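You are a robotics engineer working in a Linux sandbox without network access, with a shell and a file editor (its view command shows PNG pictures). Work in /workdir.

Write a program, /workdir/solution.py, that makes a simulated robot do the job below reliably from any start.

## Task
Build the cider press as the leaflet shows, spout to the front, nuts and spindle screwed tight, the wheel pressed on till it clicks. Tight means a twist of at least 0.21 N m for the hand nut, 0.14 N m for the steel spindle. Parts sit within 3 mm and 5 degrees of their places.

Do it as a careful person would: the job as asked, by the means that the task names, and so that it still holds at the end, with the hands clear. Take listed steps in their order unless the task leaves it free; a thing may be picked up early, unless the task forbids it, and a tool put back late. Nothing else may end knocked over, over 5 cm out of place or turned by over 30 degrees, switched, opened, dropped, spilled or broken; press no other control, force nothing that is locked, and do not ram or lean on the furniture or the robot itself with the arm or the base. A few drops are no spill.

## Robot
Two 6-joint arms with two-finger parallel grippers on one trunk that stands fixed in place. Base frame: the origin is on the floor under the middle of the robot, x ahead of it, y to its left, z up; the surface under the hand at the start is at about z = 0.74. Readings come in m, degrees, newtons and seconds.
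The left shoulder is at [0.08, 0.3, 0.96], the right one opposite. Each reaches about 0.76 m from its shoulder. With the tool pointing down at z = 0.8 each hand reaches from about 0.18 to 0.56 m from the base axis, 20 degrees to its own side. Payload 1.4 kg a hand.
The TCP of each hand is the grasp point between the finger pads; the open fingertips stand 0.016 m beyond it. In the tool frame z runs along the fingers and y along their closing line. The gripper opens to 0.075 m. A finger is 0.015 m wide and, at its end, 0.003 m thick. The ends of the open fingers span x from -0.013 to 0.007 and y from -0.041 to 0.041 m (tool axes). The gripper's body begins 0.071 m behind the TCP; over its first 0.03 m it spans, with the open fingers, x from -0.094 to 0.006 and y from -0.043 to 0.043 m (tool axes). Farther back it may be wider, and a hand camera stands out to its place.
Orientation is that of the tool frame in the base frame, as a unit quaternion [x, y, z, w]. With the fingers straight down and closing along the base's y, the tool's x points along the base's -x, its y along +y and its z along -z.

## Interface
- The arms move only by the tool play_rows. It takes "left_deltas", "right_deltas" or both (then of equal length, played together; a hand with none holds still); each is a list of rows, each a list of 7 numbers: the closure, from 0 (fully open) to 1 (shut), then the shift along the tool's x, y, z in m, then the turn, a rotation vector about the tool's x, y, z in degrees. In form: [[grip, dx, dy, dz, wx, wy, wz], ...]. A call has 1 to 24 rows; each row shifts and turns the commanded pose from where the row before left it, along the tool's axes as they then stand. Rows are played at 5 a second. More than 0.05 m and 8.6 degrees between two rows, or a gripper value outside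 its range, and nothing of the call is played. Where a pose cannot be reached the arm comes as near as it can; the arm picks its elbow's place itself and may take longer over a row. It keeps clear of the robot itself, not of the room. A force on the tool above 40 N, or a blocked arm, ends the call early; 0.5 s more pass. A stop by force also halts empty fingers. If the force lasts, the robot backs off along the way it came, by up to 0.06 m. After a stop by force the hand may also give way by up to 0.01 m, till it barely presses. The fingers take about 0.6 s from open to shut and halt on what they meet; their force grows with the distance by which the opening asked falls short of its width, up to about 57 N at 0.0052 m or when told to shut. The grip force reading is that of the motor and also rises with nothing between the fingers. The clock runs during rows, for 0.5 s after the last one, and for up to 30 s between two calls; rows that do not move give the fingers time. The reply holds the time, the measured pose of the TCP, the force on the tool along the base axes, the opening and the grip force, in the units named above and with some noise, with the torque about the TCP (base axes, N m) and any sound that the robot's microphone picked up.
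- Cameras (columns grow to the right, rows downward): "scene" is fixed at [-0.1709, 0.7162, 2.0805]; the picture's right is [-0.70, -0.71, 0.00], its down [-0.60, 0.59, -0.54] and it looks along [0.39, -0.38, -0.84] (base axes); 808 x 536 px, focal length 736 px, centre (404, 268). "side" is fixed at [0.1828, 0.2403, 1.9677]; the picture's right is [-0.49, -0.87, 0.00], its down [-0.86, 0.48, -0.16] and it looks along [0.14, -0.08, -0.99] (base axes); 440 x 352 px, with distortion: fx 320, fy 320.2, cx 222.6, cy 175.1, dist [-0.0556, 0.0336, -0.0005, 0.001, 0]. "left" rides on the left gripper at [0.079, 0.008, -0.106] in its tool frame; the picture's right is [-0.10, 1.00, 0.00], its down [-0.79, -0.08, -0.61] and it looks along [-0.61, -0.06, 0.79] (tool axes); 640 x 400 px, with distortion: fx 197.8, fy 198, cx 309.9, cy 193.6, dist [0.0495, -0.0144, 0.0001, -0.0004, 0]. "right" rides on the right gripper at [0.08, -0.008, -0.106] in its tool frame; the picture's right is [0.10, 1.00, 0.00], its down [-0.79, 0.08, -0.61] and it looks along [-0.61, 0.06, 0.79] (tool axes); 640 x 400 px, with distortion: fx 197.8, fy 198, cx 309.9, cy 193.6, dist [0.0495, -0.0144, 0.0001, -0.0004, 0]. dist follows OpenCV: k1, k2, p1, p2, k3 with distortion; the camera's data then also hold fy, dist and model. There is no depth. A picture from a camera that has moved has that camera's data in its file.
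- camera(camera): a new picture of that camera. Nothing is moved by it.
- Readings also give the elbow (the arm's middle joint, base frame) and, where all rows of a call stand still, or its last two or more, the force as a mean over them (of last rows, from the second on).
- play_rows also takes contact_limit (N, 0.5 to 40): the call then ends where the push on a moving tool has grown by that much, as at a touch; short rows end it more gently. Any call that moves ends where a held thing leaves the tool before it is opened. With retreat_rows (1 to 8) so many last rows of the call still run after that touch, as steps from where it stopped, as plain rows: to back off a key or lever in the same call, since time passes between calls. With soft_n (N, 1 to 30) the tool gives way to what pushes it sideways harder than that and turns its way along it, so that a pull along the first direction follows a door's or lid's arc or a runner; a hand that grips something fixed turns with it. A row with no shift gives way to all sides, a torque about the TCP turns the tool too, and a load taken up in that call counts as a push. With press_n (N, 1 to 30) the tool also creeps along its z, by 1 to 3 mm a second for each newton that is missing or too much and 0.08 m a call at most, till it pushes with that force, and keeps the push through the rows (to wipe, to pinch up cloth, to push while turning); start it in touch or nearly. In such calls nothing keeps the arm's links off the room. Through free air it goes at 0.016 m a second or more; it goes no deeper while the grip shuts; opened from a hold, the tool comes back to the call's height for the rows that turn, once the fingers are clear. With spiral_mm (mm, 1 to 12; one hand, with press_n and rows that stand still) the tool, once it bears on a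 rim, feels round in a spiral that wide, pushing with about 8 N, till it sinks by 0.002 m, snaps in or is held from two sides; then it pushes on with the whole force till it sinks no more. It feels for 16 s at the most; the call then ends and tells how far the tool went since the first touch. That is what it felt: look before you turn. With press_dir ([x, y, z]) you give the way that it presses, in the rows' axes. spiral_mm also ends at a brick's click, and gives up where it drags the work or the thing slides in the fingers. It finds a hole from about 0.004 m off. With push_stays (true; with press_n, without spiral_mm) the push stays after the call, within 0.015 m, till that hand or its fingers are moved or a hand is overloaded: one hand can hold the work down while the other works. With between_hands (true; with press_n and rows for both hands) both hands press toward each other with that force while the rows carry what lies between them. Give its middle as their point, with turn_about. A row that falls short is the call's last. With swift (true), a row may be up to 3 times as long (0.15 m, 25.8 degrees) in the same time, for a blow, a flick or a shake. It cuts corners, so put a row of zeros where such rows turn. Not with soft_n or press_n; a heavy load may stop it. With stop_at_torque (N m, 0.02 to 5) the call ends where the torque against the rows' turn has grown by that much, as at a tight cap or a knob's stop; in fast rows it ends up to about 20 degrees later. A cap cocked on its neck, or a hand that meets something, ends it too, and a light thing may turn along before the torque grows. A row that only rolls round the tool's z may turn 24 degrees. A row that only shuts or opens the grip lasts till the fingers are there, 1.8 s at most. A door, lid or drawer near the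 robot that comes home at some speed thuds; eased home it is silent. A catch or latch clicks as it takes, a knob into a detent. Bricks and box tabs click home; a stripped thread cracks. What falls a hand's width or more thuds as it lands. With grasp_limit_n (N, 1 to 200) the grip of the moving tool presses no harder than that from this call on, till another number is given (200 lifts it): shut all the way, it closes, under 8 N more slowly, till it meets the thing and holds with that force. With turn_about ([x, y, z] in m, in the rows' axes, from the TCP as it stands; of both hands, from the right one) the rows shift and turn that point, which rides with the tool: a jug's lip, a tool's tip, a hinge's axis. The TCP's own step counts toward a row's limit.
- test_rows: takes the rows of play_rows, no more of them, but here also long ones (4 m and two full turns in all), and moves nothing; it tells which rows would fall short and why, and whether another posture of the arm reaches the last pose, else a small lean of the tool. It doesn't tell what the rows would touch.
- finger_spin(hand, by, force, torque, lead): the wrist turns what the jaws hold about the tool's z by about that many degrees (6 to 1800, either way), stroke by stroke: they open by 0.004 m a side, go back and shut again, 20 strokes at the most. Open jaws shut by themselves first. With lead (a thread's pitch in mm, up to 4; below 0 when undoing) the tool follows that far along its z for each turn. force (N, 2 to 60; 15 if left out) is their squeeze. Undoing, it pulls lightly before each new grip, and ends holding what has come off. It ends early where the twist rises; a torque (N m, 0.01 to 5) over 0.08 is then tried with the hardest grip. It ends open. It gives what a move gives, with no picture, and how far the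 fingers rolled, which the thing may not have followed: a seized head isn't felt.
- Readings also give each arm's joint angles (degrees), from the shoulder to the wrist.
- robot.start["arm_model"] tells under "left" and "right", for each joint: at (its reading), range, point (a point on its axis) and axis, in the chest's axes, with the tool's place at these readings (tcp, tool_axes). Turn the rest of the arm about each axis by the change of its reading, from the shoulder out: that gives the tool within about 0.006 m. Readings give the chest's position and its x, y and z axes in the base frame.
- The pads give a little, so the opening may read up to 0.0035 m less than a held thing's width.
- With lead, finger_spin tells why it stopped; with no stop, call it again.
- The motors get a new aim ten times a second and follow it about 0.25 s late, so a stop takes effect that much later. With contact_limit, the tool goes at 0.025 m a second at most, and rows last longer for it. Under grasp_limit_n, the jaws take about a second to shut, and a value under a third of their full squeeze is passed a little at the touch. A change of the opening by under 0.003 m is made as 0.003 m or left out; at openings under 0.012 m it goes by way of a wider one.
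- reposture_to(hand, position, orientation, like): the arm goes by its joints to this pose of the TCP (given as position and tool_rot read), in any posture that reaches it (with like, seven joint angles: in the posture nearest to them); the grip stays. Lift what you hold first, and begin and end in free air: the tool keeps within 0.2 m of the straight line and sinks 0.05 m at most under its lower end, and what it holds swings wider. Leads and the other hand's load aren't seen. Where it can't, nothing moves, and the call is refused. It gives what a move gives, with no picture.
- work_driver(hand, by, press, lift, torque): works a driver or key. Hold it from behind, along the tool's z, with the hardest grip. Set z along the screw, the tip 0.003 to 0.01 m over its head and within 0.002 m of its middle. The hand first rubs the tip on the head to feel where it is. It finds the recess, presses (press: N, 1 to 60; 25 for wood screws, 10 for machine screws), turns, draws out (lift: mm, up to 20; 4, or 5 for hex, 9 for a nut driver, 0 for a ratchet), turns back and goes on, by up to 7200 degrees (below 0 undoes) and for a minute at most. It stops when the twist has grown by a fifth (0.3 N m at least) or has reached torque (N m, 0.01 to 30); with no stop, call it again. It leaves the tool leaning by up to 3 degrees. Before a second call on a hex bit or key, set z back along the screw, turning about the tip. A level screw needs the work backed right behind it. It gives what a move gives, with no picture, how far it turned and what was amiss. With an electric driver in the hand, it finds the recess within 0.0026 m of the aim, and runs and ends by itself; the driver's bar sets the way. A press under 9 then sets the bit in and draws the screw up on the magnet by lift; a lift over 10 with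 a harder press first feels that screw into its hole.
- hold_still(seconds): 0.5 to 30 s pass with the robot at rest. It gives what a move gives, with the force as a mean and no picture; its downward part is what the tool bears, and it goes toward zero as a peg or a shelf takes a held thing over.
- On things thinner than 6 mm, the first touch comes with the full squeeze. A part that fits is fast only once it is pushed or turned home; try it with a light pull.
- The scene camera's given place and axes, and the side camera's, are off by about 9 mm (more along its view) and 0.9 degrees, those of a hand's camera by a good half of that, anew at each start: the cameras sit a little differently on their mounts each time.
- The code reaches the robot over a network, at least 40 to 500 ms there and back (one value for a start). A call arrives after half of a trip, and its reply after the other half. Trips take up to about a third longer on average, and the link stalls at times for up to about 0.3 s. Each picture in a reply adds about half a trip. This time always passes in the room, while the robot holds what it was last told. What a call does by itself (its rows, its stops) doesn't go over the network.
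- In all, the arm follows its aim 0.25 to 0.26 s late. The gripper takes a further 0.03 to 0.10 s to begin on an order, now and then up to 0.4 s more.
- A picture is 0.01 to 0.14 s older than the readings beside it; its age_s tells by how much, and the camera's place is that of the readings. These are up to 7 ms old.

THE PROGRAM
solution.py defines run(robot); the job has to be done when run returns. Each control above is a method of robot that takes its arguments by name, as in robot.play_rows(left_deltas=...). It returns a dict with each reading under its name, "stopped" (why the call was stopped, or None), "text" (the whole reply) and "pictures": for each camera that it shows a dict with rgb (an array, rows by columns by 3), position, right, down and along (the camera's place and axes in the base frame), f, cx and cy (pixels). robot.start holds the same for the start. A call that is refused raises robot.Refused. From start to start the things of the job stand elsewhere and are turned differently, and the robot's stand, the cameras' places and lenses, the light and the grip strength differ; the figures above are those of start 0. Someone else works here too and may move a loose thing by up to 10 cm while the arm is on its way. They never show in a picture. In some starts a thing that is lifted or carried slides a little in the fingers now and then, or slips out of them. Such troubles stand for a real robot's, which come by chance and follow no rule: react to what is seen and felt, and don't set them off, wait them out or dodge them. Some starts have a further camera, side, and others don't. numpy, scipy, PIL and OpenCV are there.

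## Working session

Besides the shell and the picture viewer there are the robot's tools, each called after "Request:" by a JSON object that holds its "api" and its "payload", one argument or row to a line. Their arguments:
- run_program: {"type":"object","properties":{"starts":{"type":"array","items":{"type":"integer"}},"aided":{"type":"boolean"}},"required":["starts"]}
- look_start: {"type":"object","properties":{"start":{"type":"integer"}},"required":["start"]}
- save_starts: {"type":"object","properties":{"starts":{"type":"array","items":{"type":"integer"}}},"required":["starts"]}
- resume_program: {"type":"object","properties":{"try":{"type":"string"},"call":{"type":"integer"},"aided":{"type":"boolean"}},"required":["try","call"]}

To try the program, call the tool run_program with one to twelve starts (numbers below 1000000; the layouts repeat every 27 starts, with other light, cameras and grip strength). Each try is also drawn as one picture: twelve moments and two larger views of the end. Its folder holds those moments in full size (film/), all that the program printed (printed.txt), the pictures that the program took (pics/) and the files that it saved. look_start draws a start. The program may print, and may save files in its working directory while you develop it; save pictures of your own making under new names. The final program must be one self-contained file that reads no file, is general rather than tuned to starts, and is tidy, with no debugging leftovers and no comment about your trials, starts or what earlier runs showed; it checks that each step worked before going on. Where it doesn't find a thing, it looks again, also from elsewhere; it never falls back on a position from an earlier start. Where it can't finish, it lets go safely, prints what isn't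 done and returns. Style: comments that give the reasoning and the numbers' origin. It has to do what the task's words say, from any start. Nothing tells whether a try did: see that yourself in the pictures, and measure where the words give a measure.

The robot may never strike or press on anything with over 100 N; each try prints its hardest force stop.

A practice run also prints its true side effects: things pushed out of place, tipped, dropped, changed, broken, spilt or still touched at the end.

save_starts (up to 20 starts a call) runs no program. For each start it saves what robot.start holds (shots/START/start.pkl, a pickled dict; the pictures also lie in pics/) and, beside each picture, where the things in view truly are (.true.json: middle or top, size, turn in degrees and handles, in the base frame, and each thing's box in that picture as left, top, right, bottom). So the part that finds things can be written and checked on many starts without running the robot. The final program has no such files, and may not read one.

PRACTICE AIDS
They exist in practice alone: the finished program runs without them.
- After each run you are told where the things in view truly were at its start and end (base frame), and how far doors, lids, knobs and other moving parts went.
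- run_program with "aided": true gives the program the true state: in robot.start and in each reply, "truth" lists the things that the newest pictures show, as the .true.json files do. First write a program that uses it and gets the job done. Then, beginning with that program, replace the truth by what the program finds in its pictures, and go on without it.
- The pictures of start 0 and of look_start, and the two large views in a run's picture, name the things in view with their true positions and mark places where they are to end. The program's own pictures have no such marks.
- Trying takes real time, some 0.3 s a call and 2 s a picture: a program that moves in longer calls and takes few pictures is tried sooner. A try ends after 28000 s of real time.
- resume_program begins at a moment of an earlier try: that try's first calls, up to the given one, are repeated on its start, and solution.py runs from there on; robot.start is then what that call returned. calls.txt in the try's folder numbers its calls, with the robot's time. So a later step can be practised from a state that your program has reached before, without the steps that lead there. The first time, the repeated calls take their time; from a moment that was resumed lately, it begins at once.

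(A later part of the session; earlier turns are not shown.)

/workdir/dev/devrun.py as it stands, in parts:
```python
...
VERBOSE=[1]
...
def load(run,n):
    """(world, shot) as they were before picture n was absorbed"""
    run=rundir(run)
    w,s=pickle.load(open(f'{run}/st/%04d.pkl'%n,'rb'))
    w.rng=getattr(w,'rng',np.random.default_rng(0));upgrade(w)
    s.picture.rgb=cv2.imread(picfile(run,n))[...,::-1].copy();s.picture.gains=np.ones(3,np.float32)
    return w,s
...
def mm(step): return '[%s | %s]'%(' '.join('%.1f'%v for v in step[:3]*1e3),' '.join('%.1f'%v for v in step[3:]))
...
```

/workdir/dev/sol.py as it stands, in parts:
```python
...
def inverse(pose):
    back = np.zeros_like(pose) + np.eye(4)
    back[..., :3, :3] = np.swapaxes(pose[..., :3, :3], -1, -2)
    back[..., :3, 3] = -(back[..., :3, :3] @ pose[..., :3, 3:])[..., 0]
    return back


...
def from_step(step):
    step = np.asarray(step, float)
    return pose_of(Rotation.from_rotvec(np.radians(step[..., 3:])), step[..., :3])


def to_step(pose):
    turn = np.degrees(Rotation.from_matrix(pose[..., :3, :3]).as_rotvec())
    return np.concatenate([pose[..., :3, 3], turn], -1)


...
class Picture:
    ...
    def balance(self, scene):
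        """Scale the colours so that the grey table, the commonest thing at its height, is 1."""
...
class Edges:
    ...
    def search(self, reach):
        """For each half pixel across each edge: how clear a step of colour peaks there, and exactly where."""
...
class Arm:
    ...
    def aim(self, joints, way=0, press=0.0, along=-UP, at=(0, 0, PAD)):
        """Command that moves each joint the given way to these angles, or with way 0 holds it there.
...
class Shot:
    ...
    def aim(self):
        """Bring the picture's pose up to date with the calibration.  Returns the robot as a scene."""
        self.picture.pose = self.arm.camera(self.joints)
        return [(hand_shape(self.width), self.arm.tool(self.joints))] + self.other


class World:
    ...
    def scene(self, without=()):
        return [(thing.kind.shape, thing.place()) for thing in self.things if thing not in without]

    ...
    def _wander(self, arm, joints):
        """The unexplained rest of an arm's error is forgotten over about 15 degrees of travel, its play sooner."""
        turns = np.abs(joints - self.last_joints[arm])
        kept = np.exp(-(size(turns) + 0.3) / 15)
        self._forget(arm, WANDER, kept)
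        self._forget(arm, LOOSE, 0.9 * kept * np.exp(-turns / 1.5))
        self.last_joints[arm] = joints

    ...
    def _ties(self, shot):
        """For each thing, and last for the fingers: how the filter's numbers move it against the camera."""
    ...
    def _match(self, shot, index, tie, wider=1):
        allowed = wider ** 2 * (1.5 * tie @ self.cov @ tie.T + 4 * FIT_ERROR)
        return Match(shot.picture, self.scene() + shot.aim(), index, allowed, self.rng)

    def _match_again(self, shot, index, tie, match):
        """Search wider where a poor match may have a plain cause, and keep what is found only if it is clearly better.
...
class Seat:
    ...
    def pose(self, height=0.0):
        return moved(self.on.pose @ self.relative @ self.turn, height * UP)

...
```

View /workdir/tmp/a.png

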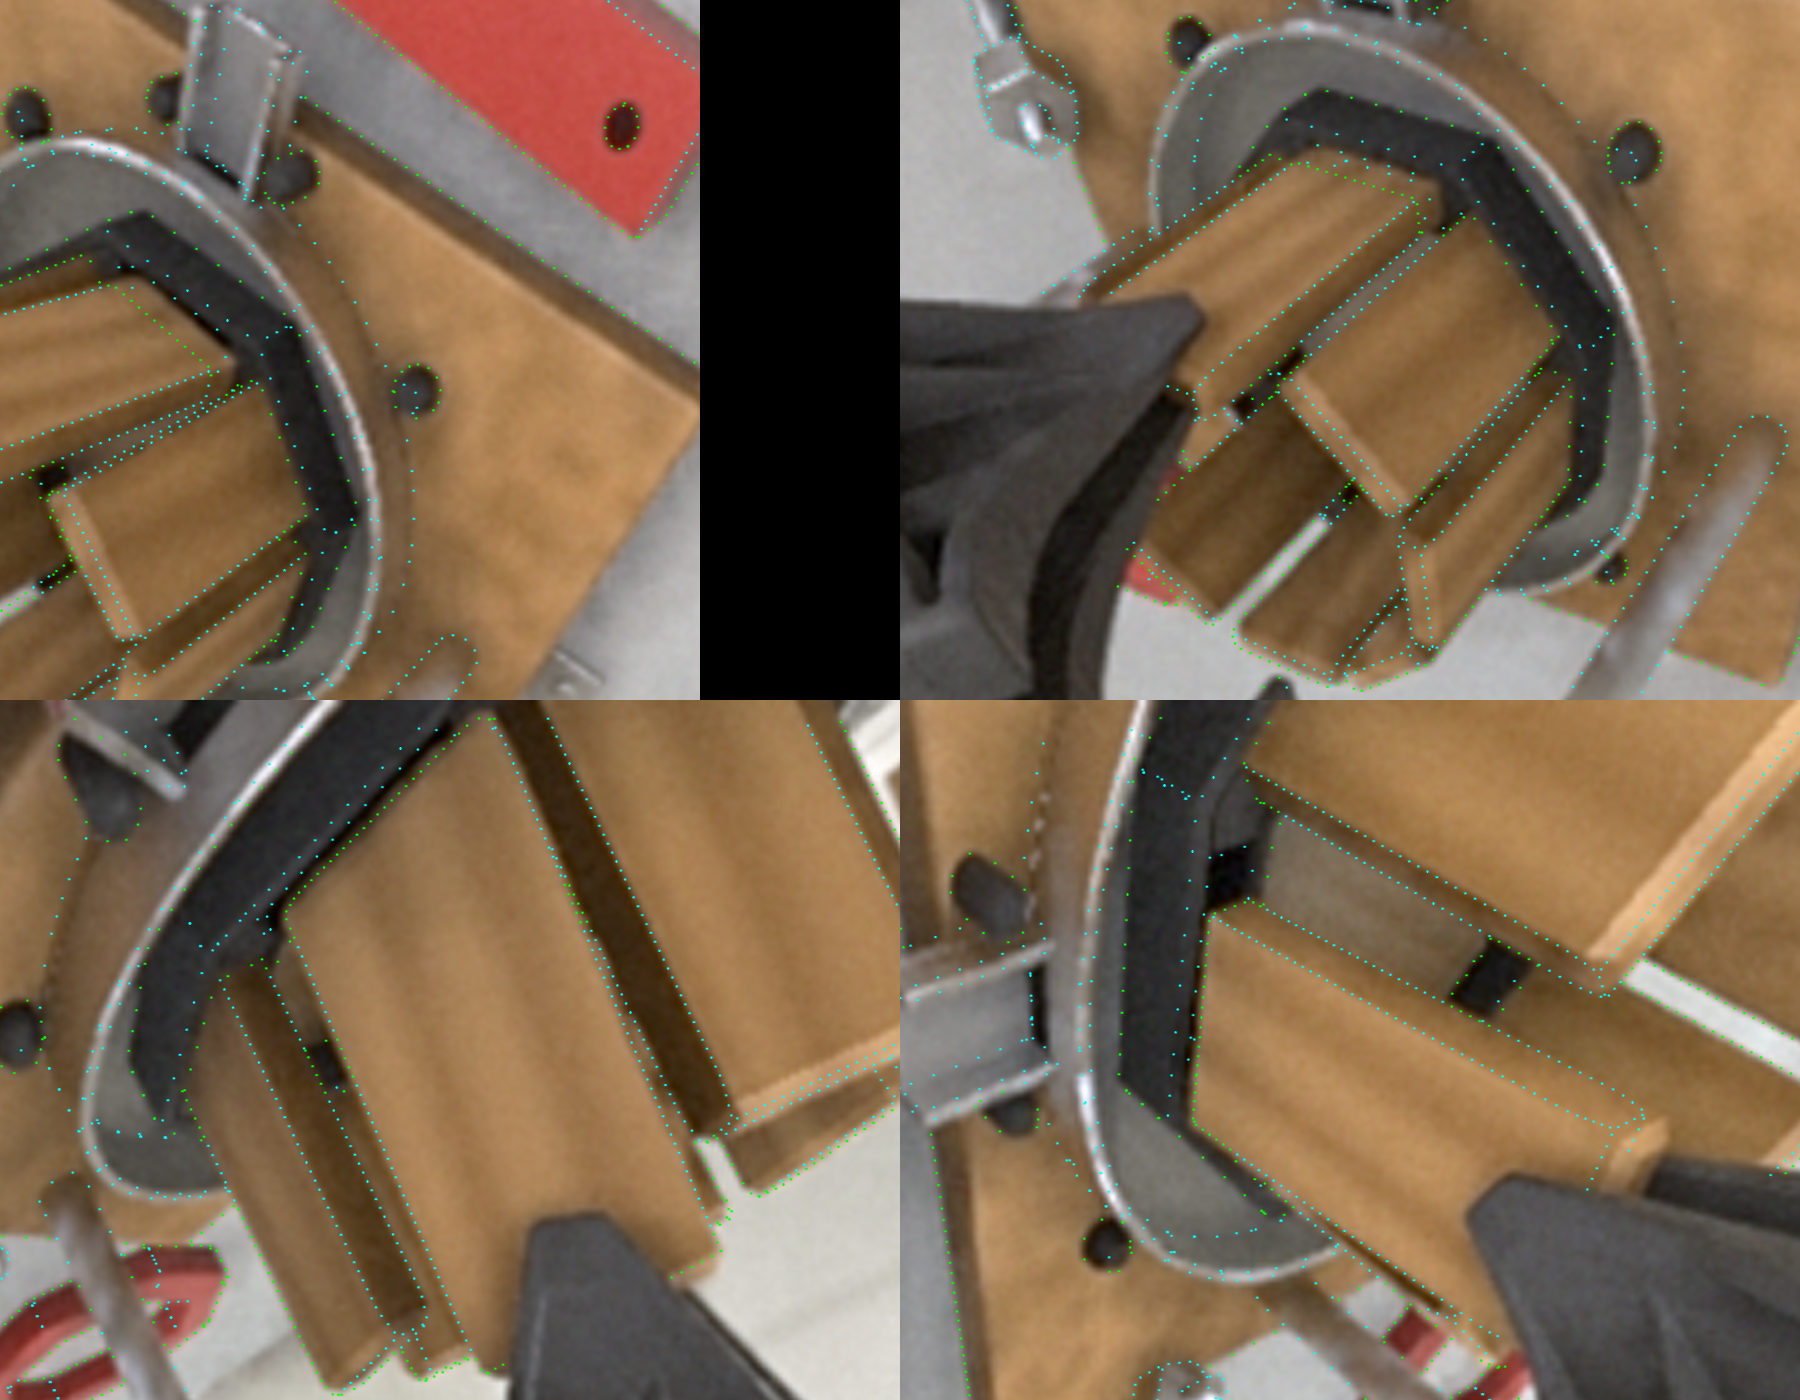

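```bash
cd /workdir/dev/src; cat 40_vision.py
```

```text
# --------------------------------------------------------------------------------------
# Pictures, and finding the edges of shapes in them.
# --------------------------------------------------------------------------------------


class Picture:
    """A picture with its lens.  Camera axes: x to the right, y down, z along the view."""

    def __init__(self, data):
        self.rgb, self.gains = np.ascontiguousarray(data["rgb"], np.uint8), np.ones(3, np.float32)
        self.focal = np.array([data["f"], data.get("fy", data["f"])], float)
        # The given centre counts from a pixel's corner, this program from its middle.
        self.centre = np.array([data["cx"], data["cy"]], float) - 0.5
        self.dist = np.array(data.get("dist", np.zeros(5)), float)
        self.pose = pose_of(Rotation.from_matrix(np.array([data["right"], data["down"], data["along"]]).T),
                            data["position"])

    def _bend(self, flat):
        k1, k2, p1, p2, k3 = self.dist
        x, y = flat[..., 0], flat[..., 1]
        # The polynomial holds only within the picture, whose corners lie at r2 = 3.7.
        r2 = np.minimum(x * x + y * y, 3.8)
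        gain = 1 + r2 * (k1 + r2 * (k2 + r2 * k3))
        return np.stack([x * gain + 2 * p1 * x * y + p2 * (r2 + 2 * x * x),
                         y * gain + 2 * p2 * x * y + p1 * (r2 + 2 * y * y)], -1)

    def pixels(self, points):
        """Pixels of points given in the camera's axes."""
        flat = np.clip(points[..., :2] / np.maximum(points[..., 2:], 1e-4), -20, 20)
        return self._bend(flat) * self.focal + self.centre

    def rays(self, pixels):
        bent = (np.asarray(pixels, float) - self.centre) / self.focal
        flat = bent.copy()
        for _ in range(5):
            flat += bent - self._bend(flat)
        return unit(np.concatenate([flat, np.ones_like(flat[..., :1])], -1))

    def inside(self, pixels, border=3):
        rows, columns = self.rgb.shape[:2]
        return ((pixels > border) & (pixels < np.array([columns, rows]) - 1 - border)).all(-1)

    def sample(self, pixels, layer=None):
        """The balanced colours at these pixels, or the values of a layer of the picture's size."""
        grid = pixels.reshape(len(pixels), -1, 2).astype(np.float32)
        found = cv2.remap(self.rgb if layer is None else layer, grid, None, cv2.INTER_LINEAR, borderMode=cv2.BORDER_REPLICATE)
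        return found.reshape(*pixels.shape[:-1], 3) * self.gains if layer is None else found.reshape(pixels.shape[:-1])

    def likeness(self, stuff):
        """How much each pixel looks like a stuff, from 0 to 1; for steel its brightness instead."""
        red, green, blue = (layer * gain + 0.04 for layer, gain in zip(cv2.split(self.rgb), self.gains))
        bright = (red + green + blue) / 3
        if stuff == STEEL:
            return 2.5 * np.log(bright + 0.1)

        def ramp(value, low, high):
            return np.clip((value - low) / (high - low), 0, 1)

        redness, warmth = (red - green) / red, (green - blue) / green
        if stuff == BLACK:
            return (1 - ramp(bright, 0.42, 0.62)) * (1 - ramp(redness, 0.15, 0.3))
        painted = ramp(redness - 0.9 * warmth, 0.2, 0.42)
        return painted if stuff == RED else ramp(warmth, 0.14, 0.3) * ramp(redness, 0.08, 0.2) * (1 - painted)

    def grid(self, step):
        rows, columns = self.rgb.shape[:2]
        return np.stack(np.meshgrid(np.arange(step // 2, columns, step), np.arange(step // 2, rows, step)), -1)

    def uncovered(self, scene):
        """1 for the pixels that show nothing of this scene, or something else in front of its wood, else 0."""
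        grid = self.grid(4)
        _, stuff, _, which = first_hits(self.pose, self.rays(grid.reshape(-1, 2)), scene)

        def spread(mask):
            grown = cv2.dilate(mask.reshape(grid.shape[:2]).astype(np.float32), np.ones((3, 3)))
            return cv2.resize(grown, self.rgb.shape[1::-1])

        strange = (1 - spread(stuff != WOOD)) * (1 - self.likeness(WOOD))
        strange = cv2.dilate(cv2.erode(strange, np.ones((3, 3))), np.ones((13, 13)))
        return np.maximum(1 - spread(which >= 0), strange * (1 - spread(stuff == HIDDEN)))

    def balance(self, scene):
        """Scale the colours so that the grey table, the commonest thing at its height, is 1."""
        grid = self.grid(10).reshape(-1, 2)
        rays = self.rays(grid)
        depth, _, _, which = first_hits(self.pose, rays, scene)
        hit = apply(self.pose, rays * depth[:, None])
        colour = self.rgb[grid[:, 1], grid[:, 0]] * self.gains
        plain = (np.ptp(colour, axis=1) < 0.38 * colour.max(1)) & (colour.mean(1) > 0.55 * np.percentile(colour, 85))
        table = plain & (which < 0) & (np.abs(hit[:, 0] - 0.6) < 0.22) & (np.abs(hit[:, 1] - 0.05) < 0.6)
        self.gains = self.gains / np.median(colour[table if table.sum() > 25 else plain if plain.any() else ~plain], 0)


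def first_hits(camera, rays, scene):
    """What rays from the camera meet in a scene on the table: distance, stuff, normal, which shape."""
    rays = rays @ camera[:3, :3].T
    depth = np.minimum((TABLE_Z - camera[2, 3]) / np.minimum(rays[:, 2], -1e-3), 5.0)
    stuff, which, normal = np.full(len(rays), GREY), np.full(len(rays), -1), np.tile(UP, (len(rays), 1))
    for index, (shape, pose) in enumerate(scene):
        ray, distance, met, face = shape.cast(apply(inverse(pose), camera[:3, 3]), rays @ pose[:3, :3])
        nearer = distance < depth[ray]
        ray = ray[nearer]
        depth[ray], stuff[ray], which[ray] = distance[nearer], met[nearer], index
        normal[ray] = face[nearer] @ pose[:3, :3].T
    return depth, stuff, normal, which


def contrast_table():
    """For each pair of stuffs a mix of red, green and blue that rises from the first to the second.

    Red and wood are told by hue, which shadows leave alone, black by brightness.  Pairs with no
    entry differ only by shading or gleam, of unknown sign.
    """
    table = np.zeros((6, 6, 3))
    for lows, high, mix in (((GREY, STEEL, BLACK), RED, (1, -1, 0)), ((WOOD,), RED, (1.1, -2.2, 0.6)),
                            ((GREY, STEEL), WOOD, (1, 0, -1)), ((BLACK,), WOOD, (1, 0, 0)),
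                            ((BLACK,), GREY, (0.33, 0.33, 0.33)), ((BLACK,), STEEL, (0.33, 0.33, 0.33))):
        for low in lows:
            table[low, high], table[high, low] = mix, -np.array(mix)
    return table


CONTRAST = contrast_table()
QUARTER_TURN = np.array([[0, 1], [-1, 0]])


class Edges:
    """Points on the edges that one shape of a scene shows, and the steps of colour found across them."""

    def __init__(self, picture, scene, index):
        self.picture = picture
        shape, pose = scene[index]
        view = inverse(picture.pose) @ pose
        ends = shape.corners[shape.edges_from(inverse(view)[:3, 3])]
        length = size(np.diff(picture.pixels(apply(view, ends)), axis=1)[:, 0])
        # Short edges of round things take turns, so that the spacing holds along a whole curve.
        spacing = np.clip(length.sum() / 500, 2, 5)
        count = np.diff(np.r_[0, np.round(np.cumsum(np.minimum(length, 500) / spacing))]).astype(int)
        edge = np.repeat(np.arange(len(ends)), count)
        part = (np.arange(len(edge)) - np.repeat(np.cumsum(count) - count, count) + 0.5) / count[edge]
        along = ends[edge, 1] - ends[edge, 0]
        points = ends[edge, 0] + part[:, None] * along
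        seen = apply(view, points)
        pixels = picture.pixels(seen)
        across = unit(picture.pixels(apply(view, points + 1e-4 * unit(along))) - pixels) @ QUARTER_TURN
        keep = np.flatnonzero(picture.inside(pixels) & (seen[:, 2] > 0.02))
        # Rays just beside an edge tell whether it is hidden, and what lies on its two sides.
        rays = picture.rays(pixels[keep] + np.array([-0.8, 0.8])[:, None, None] * across[keep])
        depth, stuff, normal, which = (found.reshape((2, len(keep)) + found.shape[1:]) for found in
                                       first_hits(picture.pose, rays.reshape(-1, 3), scene))
        hits, distance = apply(picture.pose, rays * depth[..., None]), size(seen[keep])
        slack = 0.002 + 0.022 * distance
        outline = (stuff[0] != stuff[1]) | (which[0] != which[1]) | (np.abs(((hits[1] - hits[0]) * normal).sum(-1)).max(0) > 0.004)
        # A face that is seen at a glance is hit far from its edge, and its crease blurs into the outline beside it.
        own = (which == index) & ((np.abs(depth - distance) < slack)
                                  | (np.abs(((hits - apply(pose, points[keep])) * normal).sum(-1)) < 1e-5))
        blurred = own.all(0) & (np.abs((rays @ picture.pose[:3, :3].T * normal).sum(-1)) < 0.08).any(0)
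        shows = (own.any(0) & (own | (depth > distance - slack)).all(0) & (stuff != HIDDEN).all(0) & ~blurred
                 & (outline | ((normal[0] * normal[1]).sum(1) < 0.85)))
        keep = keep[shows]
        self.pixels, self.across, self.stuff = pixels[keep], across[keep], stuff[:, shows]
        self.outward = -np.diff((which[:, shows] == index).astype(int), axis=0)[0]
        self.mix = CONTRAST[self.stuff[0], self.stuff[1]]
        # Polished steel can mirror the wood beside it, so that pair is not counted on.
        self.sure = self.mix.any(1) & ~np.isin(self.stuff, (STEEL, WOOD)).all(0)
        self.mix[~self.mix.any(1)] = 0.33
        # A pose is judged by the outline, and by its sure part alone if there is enough of that.
        self.telling = outline[shows] & (self.sure | (self.sure.sum() < 0.4 * outline[shows].sum()))
        grade = np.stack([((picture.pixels(seen[keep] + 1e-5 * view[:3, k]) - self.pixels) * self.across).sum(1)
                          for k in range(3)], 1) / 1e-5
        # Pixels across each edge for a step of the shape in its own axes.
        self.slopes = np.c_[grade, np.radians(np.cross(points[keep], grade))]

    def search(self, reach):
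        """For each half pixel across each edge: how clear a step of colour peaks there, and exactly where."""
        steps = np.arange(-2 * reach - 4, 2 * reach + 5) / 2
        lines = (self.pixels[:, None, None] + steps[:, None, None] * self.across[:, None, None]
                 + np.array([-0.7, 0.7])[:, None] * (self.across @ QUARTER_TURN)[:, None, None])
        colour = self.picture.sample(lines).mean(2)
        level = np.einsum("nsc,nc->ns", colour, self.mix)
        by_hue = (self.mix.min(1) * self.mix.max(1) < 0)[:, None]
        # A step is told by ratios, which shading leaves alone, and placed by plain levels, whose blur is
        # even on both sides.
        ratio = np.where(by_hue, 0.6 * level / (colour.mean(2) + 0.15), np.sign(level) * np.log(np.abs(level) + 0.15))
        rise, sharp = (ratio[:, 4:] - ratio[:, :-4])[:, 1:-1], level[:, 2:] - level[:, :-2]
        score = np.where(self.sure[:, None], rise, np.abs(rise))
        peak = (score[:, 1:-1] >= score[:, :-2]) & (score[:, 1:-1] >= score[:, 2:])
        clear = peak * np.maximum(score[:, 1:-1], 0) ** 2 / (score[:, 1:-1] ** 2 + 0.09 ** 2)
        windows = np.lib.stride_tricks.sliding_window_view(sharp[:, 1:-1], 5, 1)
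        mass = np.maximum(windows * np.sign(rise[:, 1:-1, None]), 1e-6) ** 3
        # Blur and gamma make the darker or more coloured stuff look 0.3 pixels smaller than it is.
        bias = 0.3 * self.sure * np.sign(self.stuff[0] - self.stuff[1])
        return clear, steps[4:-4] + mass @ (np.arange(-2, 3) / 2) / mass.sum(2) + bias[:, None]


def rough_step(moves, clear, worth, rng):
    """The step that lays most edges on steps of colour at once; nearest steps alone mislead at thin walls.

    A step is given in units of what is allowed, and `moves` tells how each unit moves each edge point.
    """
    rows = np.arange(len(clear))

    def scores(tries, blur):
        field = cv2.GaussianBlur(clear, (25, 1), blur) * blur * 2.5
        field = np.pad(np.minimum(field, cv2.dilate(clear, np.ones((1, 9)))), ((0, 0), (1, 1)))
        columns = np.clip(np.rint(2 * tries @ moves.T + field.shape[1] // 2), 0, field.shape[1] - 1)
        return field[rows, columns.astype(int)] @ worth

    best = rng.normal(size=(40, 6))
    for blur in (4, 3, 2.5, 2, 1.6):
        tries = np.vstack([np.zeros(6), best, rng.multivariate_normal(best.mean(0), 1.6 * np.cov(best.T), 300)])
        best = tries[np.argsort(0.005 * worth.sum() * (tries ** 2).sum(1) - scores(tries, blur))[:25]]
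    # A direction that only a few points tell of (a spout's turn, a stave's swing) is lost in that search.
    best = best[:5].mean(0)
    for k in (5, 4, 3, 2, 1, 0, 1, 2, 3):
        tries = np.tile(best, (142, 1))
        tries[1:, k] = np.linspace(-3.5, 3.5, 141)
        best = tries[np.argmax(scores(tries, 1.6) - 0.25 * tries[:, k] ** 2)]
    return best


class Match:
    """A shape of a scene matched to a picture, by a step in its own axes with the covariance `allowed`.

    `firm` and `pull` are the normal equations of that step; `share` is the part of its `points`
    outline points that the picture bears out.
    """

    def __init__(self, picture, scene, index, allowed, rng):
        self.points, self.share, self.step = 0, 0.0, np.zeros(6)
        shape, pose = scene[index]
        for first in (True, False):
            start = self.step
            edges = Edges(picture, scene[:index] + [(shape, pose @ from_step(start))] + scene[index + 1:], index)
            if edges.telling.sum() < 8:
                self.points = 0
                return
            # Six independent directions of the step, from the least to the most visible.
            worth, root = np.where(edges.sure, 1, 0.4), np.linalg.cholesky(allowed)
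            root = root @ np.linalg.eigh((edges.slopes @ root).T * worth @ edges.slopes @ root)[1]
            moves = edges.slopes @ root
            clear, places = edges.search(int(np.clip(3 * first * size(moves).max(), 4, 30)))
            if first:
                self.step = root @ rough_step(moves, clear, worth, rng)
            rows = np.arange(len(clear))
            for blur in (1.3, 1.0, 0.8, 0.7):
                misses = places - (edges.slopes @ (self.step - start))[:, None]
                nearest = (clear * np.exp(-0.5 * (misses / blur) ** 2)).argmax(1)
                misses, strength = misses[rows, nearest], clear[rows, nearest]
                weights = 2 * worth * strength / (1 + (misses / blur) ** 2) ** 2
                # The whole outline may look 0.4 pixels too wide, which must not pass for nearness.
                swell = weights * edges.outward
                weighted = edges.slopes.T * weights - np.outer(swell @ edges.slopes, swell) / (swell @ edges.outward + 6)
                self.firm = weighted @ edges.slopes
                self.pull = weighted @ misses + self.firm @ self.step
                self.step = allowed @ np.linalg.solve(np.eye(6) + self.firm @ allowed, self.pull)
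            found = (strength > 0.22) & (np.abs(misses) < 1.1)
            self.points, self.share = edges.telling.sum(), found[edges.telling].mean()
            if np.abs(edges.slopes @ self.step).max() < 2:
                break
        # Nothing is learned of a direction whose own points are hardly borne out: a third would be by chance.
        self.support = (worth * found) @ moves ** 2 / (worth @ moves ** 2 + 1e-9)
        vague = root * np.clip(0.5 - self.support, 0, None) * 20
        eased = np.linalg.inv(np.eye(6) + self.firm @ vague @ vague.T)
        self.firm, self.pull = eased @ self.firm, eased @ self.pull

    def gain(self, cov, tie, error):
        """Kalman gain for `pull`, where `tie` turns the filter's numbers into the step and `error` is the picture's own."""
        eased = np.linalg.inv(np.eye(6) + self.firm @ error)
        return cov @ tie.T @ np.linalg.inv(np.eye(6) + eased @ self.firm @ tie @ cov @ tie.T) @ eased
```

```bash
cd /workdir/dev; cat > t51.py <<'E'
import re,glob,collections
rows=[]
for f in sorted(glob.glob('/workdir/runs/04[05]_*/log.txt')):
    cur=None
    for l in open(f):
        m=re.match(r'-- fit (\d+) (\w+)',l)
        if m: cur=dict(run=f[14:26],k=int(m[1]),kind=m[2],hover=0,cross=0,look=[],left=[]);rows.append(cur);continue
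        if cur is None: continue
        t=l.split()
        if not t: continue
        if t[0]=='hover': cur['hover']+=1
        if t[0]=='cross': cur['cross']+=1
        if t[0] in('look','left'):
            v=re.search(r'\[(\S+) (\S+) (\S+) \|',l);s=re.search(r'm(\d+)/(\d+)',l);cur[t[0]].append((int(t[1]),float(v[3]),int(s[1]),int(s[2])))
for kind in 'pan ring stave hoop ram beam nut spindle wheel'.split():
    R=[r for r in rows if r['kind']==kind and r['hover']]
    print(kind,len(R),'attempts',sorted(collections.Counter(r['hover'] for r in R).items()),'lefts',sorted(collections.Counter(len(r['left']) for r in R).items()),'least left shares',sorted(r['left'][-1][2] for r in R if r['left'])[:12])
S=[r for r in rows if r['kind']=='stave' and r['left'] and r['look']]
print('last heights',sorted(r['look'][-1][1] for r in S)[-25:])
print('last shares',sorted(r['look'][-1][2] for r in S)[:40])
for r in S:
    if r['hover']>1 or r['left'][-1][2]<70: print(r['run'],r['k'],r['hover'],r['look'][-1],r['left'])
E
python t51.py
```

```text
pan 27 attempts [(1, 24), (5, 3)] lefts [(0, 3), (1, 20), (2, 2), (3, 1), (4, 1)] least left shares [56, 64, 65, 66, 66, 66, 66, 66, 66, 70, 71, 72]
ring 23 attempts [(1, 23)] lefts [(1, 23)] least left shares [46, 49, 50, 52, 54, 55, 56, 57, 61, 63, 63, 64]
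stave 174 attempts [(1, 142), (2, 27), (3, 2), (5, 2), (6, 1)] lefts [(0, 1), (1, 157), (2, 8), (3, 4), (4, 4)] least left shares [52, 58, 64, 68, 69, 80, 81, 82, 84, 84, 85, 86]
hoop 22 attempts [(1, 21), (5, 1)] lefts [(0, 1), (1, 21)] least left shares [75, 81, 82, 83, 86, 88, 89, 89, 90, 91, 92, 92]
ram 28 attempts [(1, 18), (3, 2), (5, 8)] lefts [(0, 8), (1, 10), (2, 6), (3, 3), (5, 1)] least left shares [70, 74, 78, 79, 83, 85, 85, 85, 85, 86, 86, 89]
beam 24 attempts [(1, 17), (2, 6), (3, 1)] lefts [(1, 24)] least left shares [85, 90, 92, 92, 93, 96, 97, 98, 99, 100, 100, 100]
nut 46 attempts [(1, 45), (2, 1)] lefts [(1, 46)] least left shares [75, 77, 89, 89, 89, 90, 90, 91, 91, 91, 92, 92]
spindle 23 attempts [(1, 23)] lefts [(1, 23)] least left shares [65, 76, 77, 79, 79, 81, 81, 82, 82, 83, 83, 83]
wheel 24 attempts [(1, 22), (2, 2)] lefts [(0, 2), (1, 22)] least left shares [81, 90, 90, 90, 92, 93, 95, 95, 95, 96, 96, 97]
last heights [9.7, 9.8, 9.9, 9.9, 9.9, 10.0, 10.0, 10.0, 10.1, 10.2, 10.3, 10.4, 10.4, 10.6, 10.7, 10.8, 11.0, 11.1, 11.4, 11.4, 11.5, 11.7, 11.8, 11.9, 12.0]
last shares [25, 37, 43, 67, 67, 73, 76, 76, 77, 79, 82, 82, 82, 83, 83, 83, 84, 84, 86, 87, 87, 87, 87, 87, 88, 88, 88, 88, 89, 89, 90, 91, 91, 91, 92, 92, 93, 93, 93, 93]
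040_start189 3 2 (282, 5.7, 93, 73) [(285, -0.7, 96, 59)]
040_start189 4 2 (333, 7.6, 93, 48) [(336, -0.9, 95, 61)]
040_start191 2 3 (248, 5.1, 100, 101) [(251, 1.8, 95, 98)]
040_start191 4 2 (341, 6.0, 100, 90) [(344, 0.2, 93, 94)]
040_start192 2 2 (327, 6.8, 100, 100) [(330, 0.2, 100, 90)]
040_start192 4 2 (447, 6.7, 100, 46) [(450, -0.9, 97, 47)]
040_start192 8 2 (619, 7.7, 25, 31) [(622, -0.9, 82, 23), (628, 0.5, 95, 71), (632, 1.0, 95, 87), (636, 0.3, 89, 82)]
040_start194 4 2 (309, 4.9, 100, 153) [(312, 0.9, 96, 133)]
040_start194 7 2 (532, 4.9, 87, 39) [(483, 2.5, 93, 115), (489, 0.8, 85, 71), (535, 0.4, 84, 51)]
040_start197 4 2 (418, 2.0, 95, 162) [(421, 0.4, 95, 144)]
040_start197 5 2 (496, 3.1, 100, 97) [(499, 0.3, 100, 103)]
040_start197 8 1 (627, 6.0, 79, 181) [(630, 0.5, 64, 135)]
040_start198 2 2 (216, 9.7, 100, 107) [(219, 2.5, 97, 108), (222, 1.8, 96, 53)]
040_start198 9 2 (538, 5.9, 100, 52) [(541, -0.5, 98, 53)]
040_start202 5 1 (354, 5.8, 100, 42) [(357, 3.1, 100, 57), (360, 2.8, 100, 40), (364, -0.0, 52, 78)]
040_start209 3 6 (459, 4.6, 73, 67) [(321, -1.2, 96, 83), (462, -1.0, 91, 57)]
040_start209 5 2 (551, 2.3, 100, 69) [(554, 1.0, 92, 64)]
045_start332 2 2 (280, 8.0, 97, 158) [(283, 2.1, 94, 138)]
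045_start332 4 2 (445, 2.2, 87, 170) [(393, 0.9, 85, 92), (448, 1.6, 89, 128)]
045_start332 5 2 (505, 8.9, 95, 99) [(508, 1.0, 96, 94)]
045_start334 4 2 (344, 4.1, 83, 68) [(347, 0.9, 86, 53)]
045_start334 9 2 (623, 7.3, 91, 179) [(626, 1.2, 91, 127)]
045_start336 3 3 (282, 2.9, 100, 143) [(248, -3.3, 88, 81), (285, 0.6, 98, 132)]
045_start338 6 2 (403, 8.7, 100, 74) [(406, 0.5, 98, 72)]
045_start338 7 2 (478, 11.5, 95, 163) [(481, 0.6, 89, 140)]
045_start339 8 5 (508, 11.4, 43, 46) [(511, -1.5, 58, 56)]
045_start340 4 2 (316, 3.5, 88, 134) [(319, 2.1, 89, 119)]
045_start340 7 1 (434, 5.0, 76, 65) [(437, 1.6, 68, 64)]
045_start345 2 2 (269, 6.4, 98, 105) [(272, 2.5, 94, 105), (275, 2.1, 89, 86)]
045_start345 6 2 (425, 9.2, 100, 85) [(428, 1.7, 95, 80)]
045_start346 7 1 (411, 8.0, 67, 52) [(414, 0.7, 79, 43), (417, -0.1, 86, 61), (421, -0.3, 69, 62)]
045_start348 4 2 (293, 7.4, 100, 71) [(296, -0.7, 96, 85)]
045_start350 4 2 (302, 10.8, 100, 79) [(305, -0.7, 98, 74)]
045_start361 2 2 (270, 2.0, 98, 160) [(273, 2.5, 95, 148), (280, 0.9, 95, 62)]
045_start361 4 2 (375, 0.9, 94, 67) [(378, 0.4, 100, 65)]
```

```bash
cd /workdir/dev; cat > t52.py <<'E'
# wide re-matches of held things
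from devrun import *
import re
VERBOSE[0]=0
_ag=World._match_again
def ag(s,shot,index,tie,match):
    th=s.things[index];c0=s.cov[th.slot,th.slot].copy();r=_ag(s,shot,index,tie,match)
    if r is not match and th.holder is not None:
        print(RUN[-12:],shot.n,th.kind.name,'own' if th.holder is shot.arm else 'cross','%d/%d -> %d/%d'%(match.share*100,match.points,r.share*100,r.points),'wider %.0f'%(np.sqrt((s.cov[th.slot,th.slot]-c0)[3:].sum())/2.5),'supp',r.support.round(1),mm(to_step(th.pose@from_step(r.step)@inverse(th.pose))),flush=True)
    return r
World._match_again=ag
for RUN in sys.argv[1:]:
    for l in open(RUN+'/log.txt'):
        m=re.match(r'  #(\d+) .* (\w+)\*(\d+)/(\d+)',l)
        if m and m[2]=='sta' and int(m[4])>20 and 69<int(m[3]):
            w,s=load(RUN,int(m[1]));th=[a.held for a in w.arms if a.held][0]
            s.picture.balance(w.scene()+s.aim());w._wander(s.arm,s.joints);i=w.things.index(th);tie=w._ties(s)[i];m0=w._match(s,i,tie)
            if m0.share<.8 and m0.points>20: w._match_again(s,i,tie,m0)
E
(timeout 550 python t52.py ../runs/045_* > ../tmp/o1 2>&1 & timeout 550 python t52.py ../runs/040_* > ../tmp/o2 2>&1; wait); cat ../tmp/o1 ../tmp/o2 | cut -c1-160
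```

```text
045_start332 483 stave cross 64/170 -> 80/67 wider 8 supp [0.9 0.8 0.7 0.8 0.6 1. ] [11.1 0.7 10.1 | 0.4 -0.5 2.6]
045_start334 236 stave own 70/153 -> 86/151 wider 8 supp [0.7 0.7 0.8 0.9 1.  0.6] [-4.9 -0.5 7.9 | 0.4 2.6 0.2]
040_start192 599 stave own 79/48 -> 95/43 wider 3 supp [0.8 0.8 1.  0.9 1.  1. ] [-0.8 0.0 -1.2 | -0.1 1.7 0.1]
040_start198 182 stave own 71/109 -> 98/109 wider 3 supp [1.  1.  1.  1.  0.9 1. ] [-5.7 -0.0 6.7 | -0.5 2.7 1.2]
040_start202 194 stave own 75/141 -> 97/141 wider 3 supp [0.8 1.  1.  0.9 1.  0.9] [2.6 0.0 -5.0 | -0.1 -2.1 0.0]
```

```bash
cd /workdir; ls; wc -l dev/src/*.py
```

```text
__pycache__
dev
montage.py
pics
runs
shots
solution.py
start0
tmp
     7 dev/src/00_head.py
   262 dev/src/10_geometry.py
   114 dev/src/20_robot.py
   117 dev/src/30_parts.py
   270 dev/src/40_vision.py
   282 dev/src/50_arm.py
   283 dev/src/60_world.py
   165 dev/src/65_search.py
   124 dev/src/70_routes.py
    72 dev/src/75_holds.py
   232 dev/src/80_survey.py
   329 dev/src/85_handling.py
   238 dev/src/87_fetching.py
    79 dev/src/88_screwing.py
   195 dev/src/90_building.py
  2769 total
```

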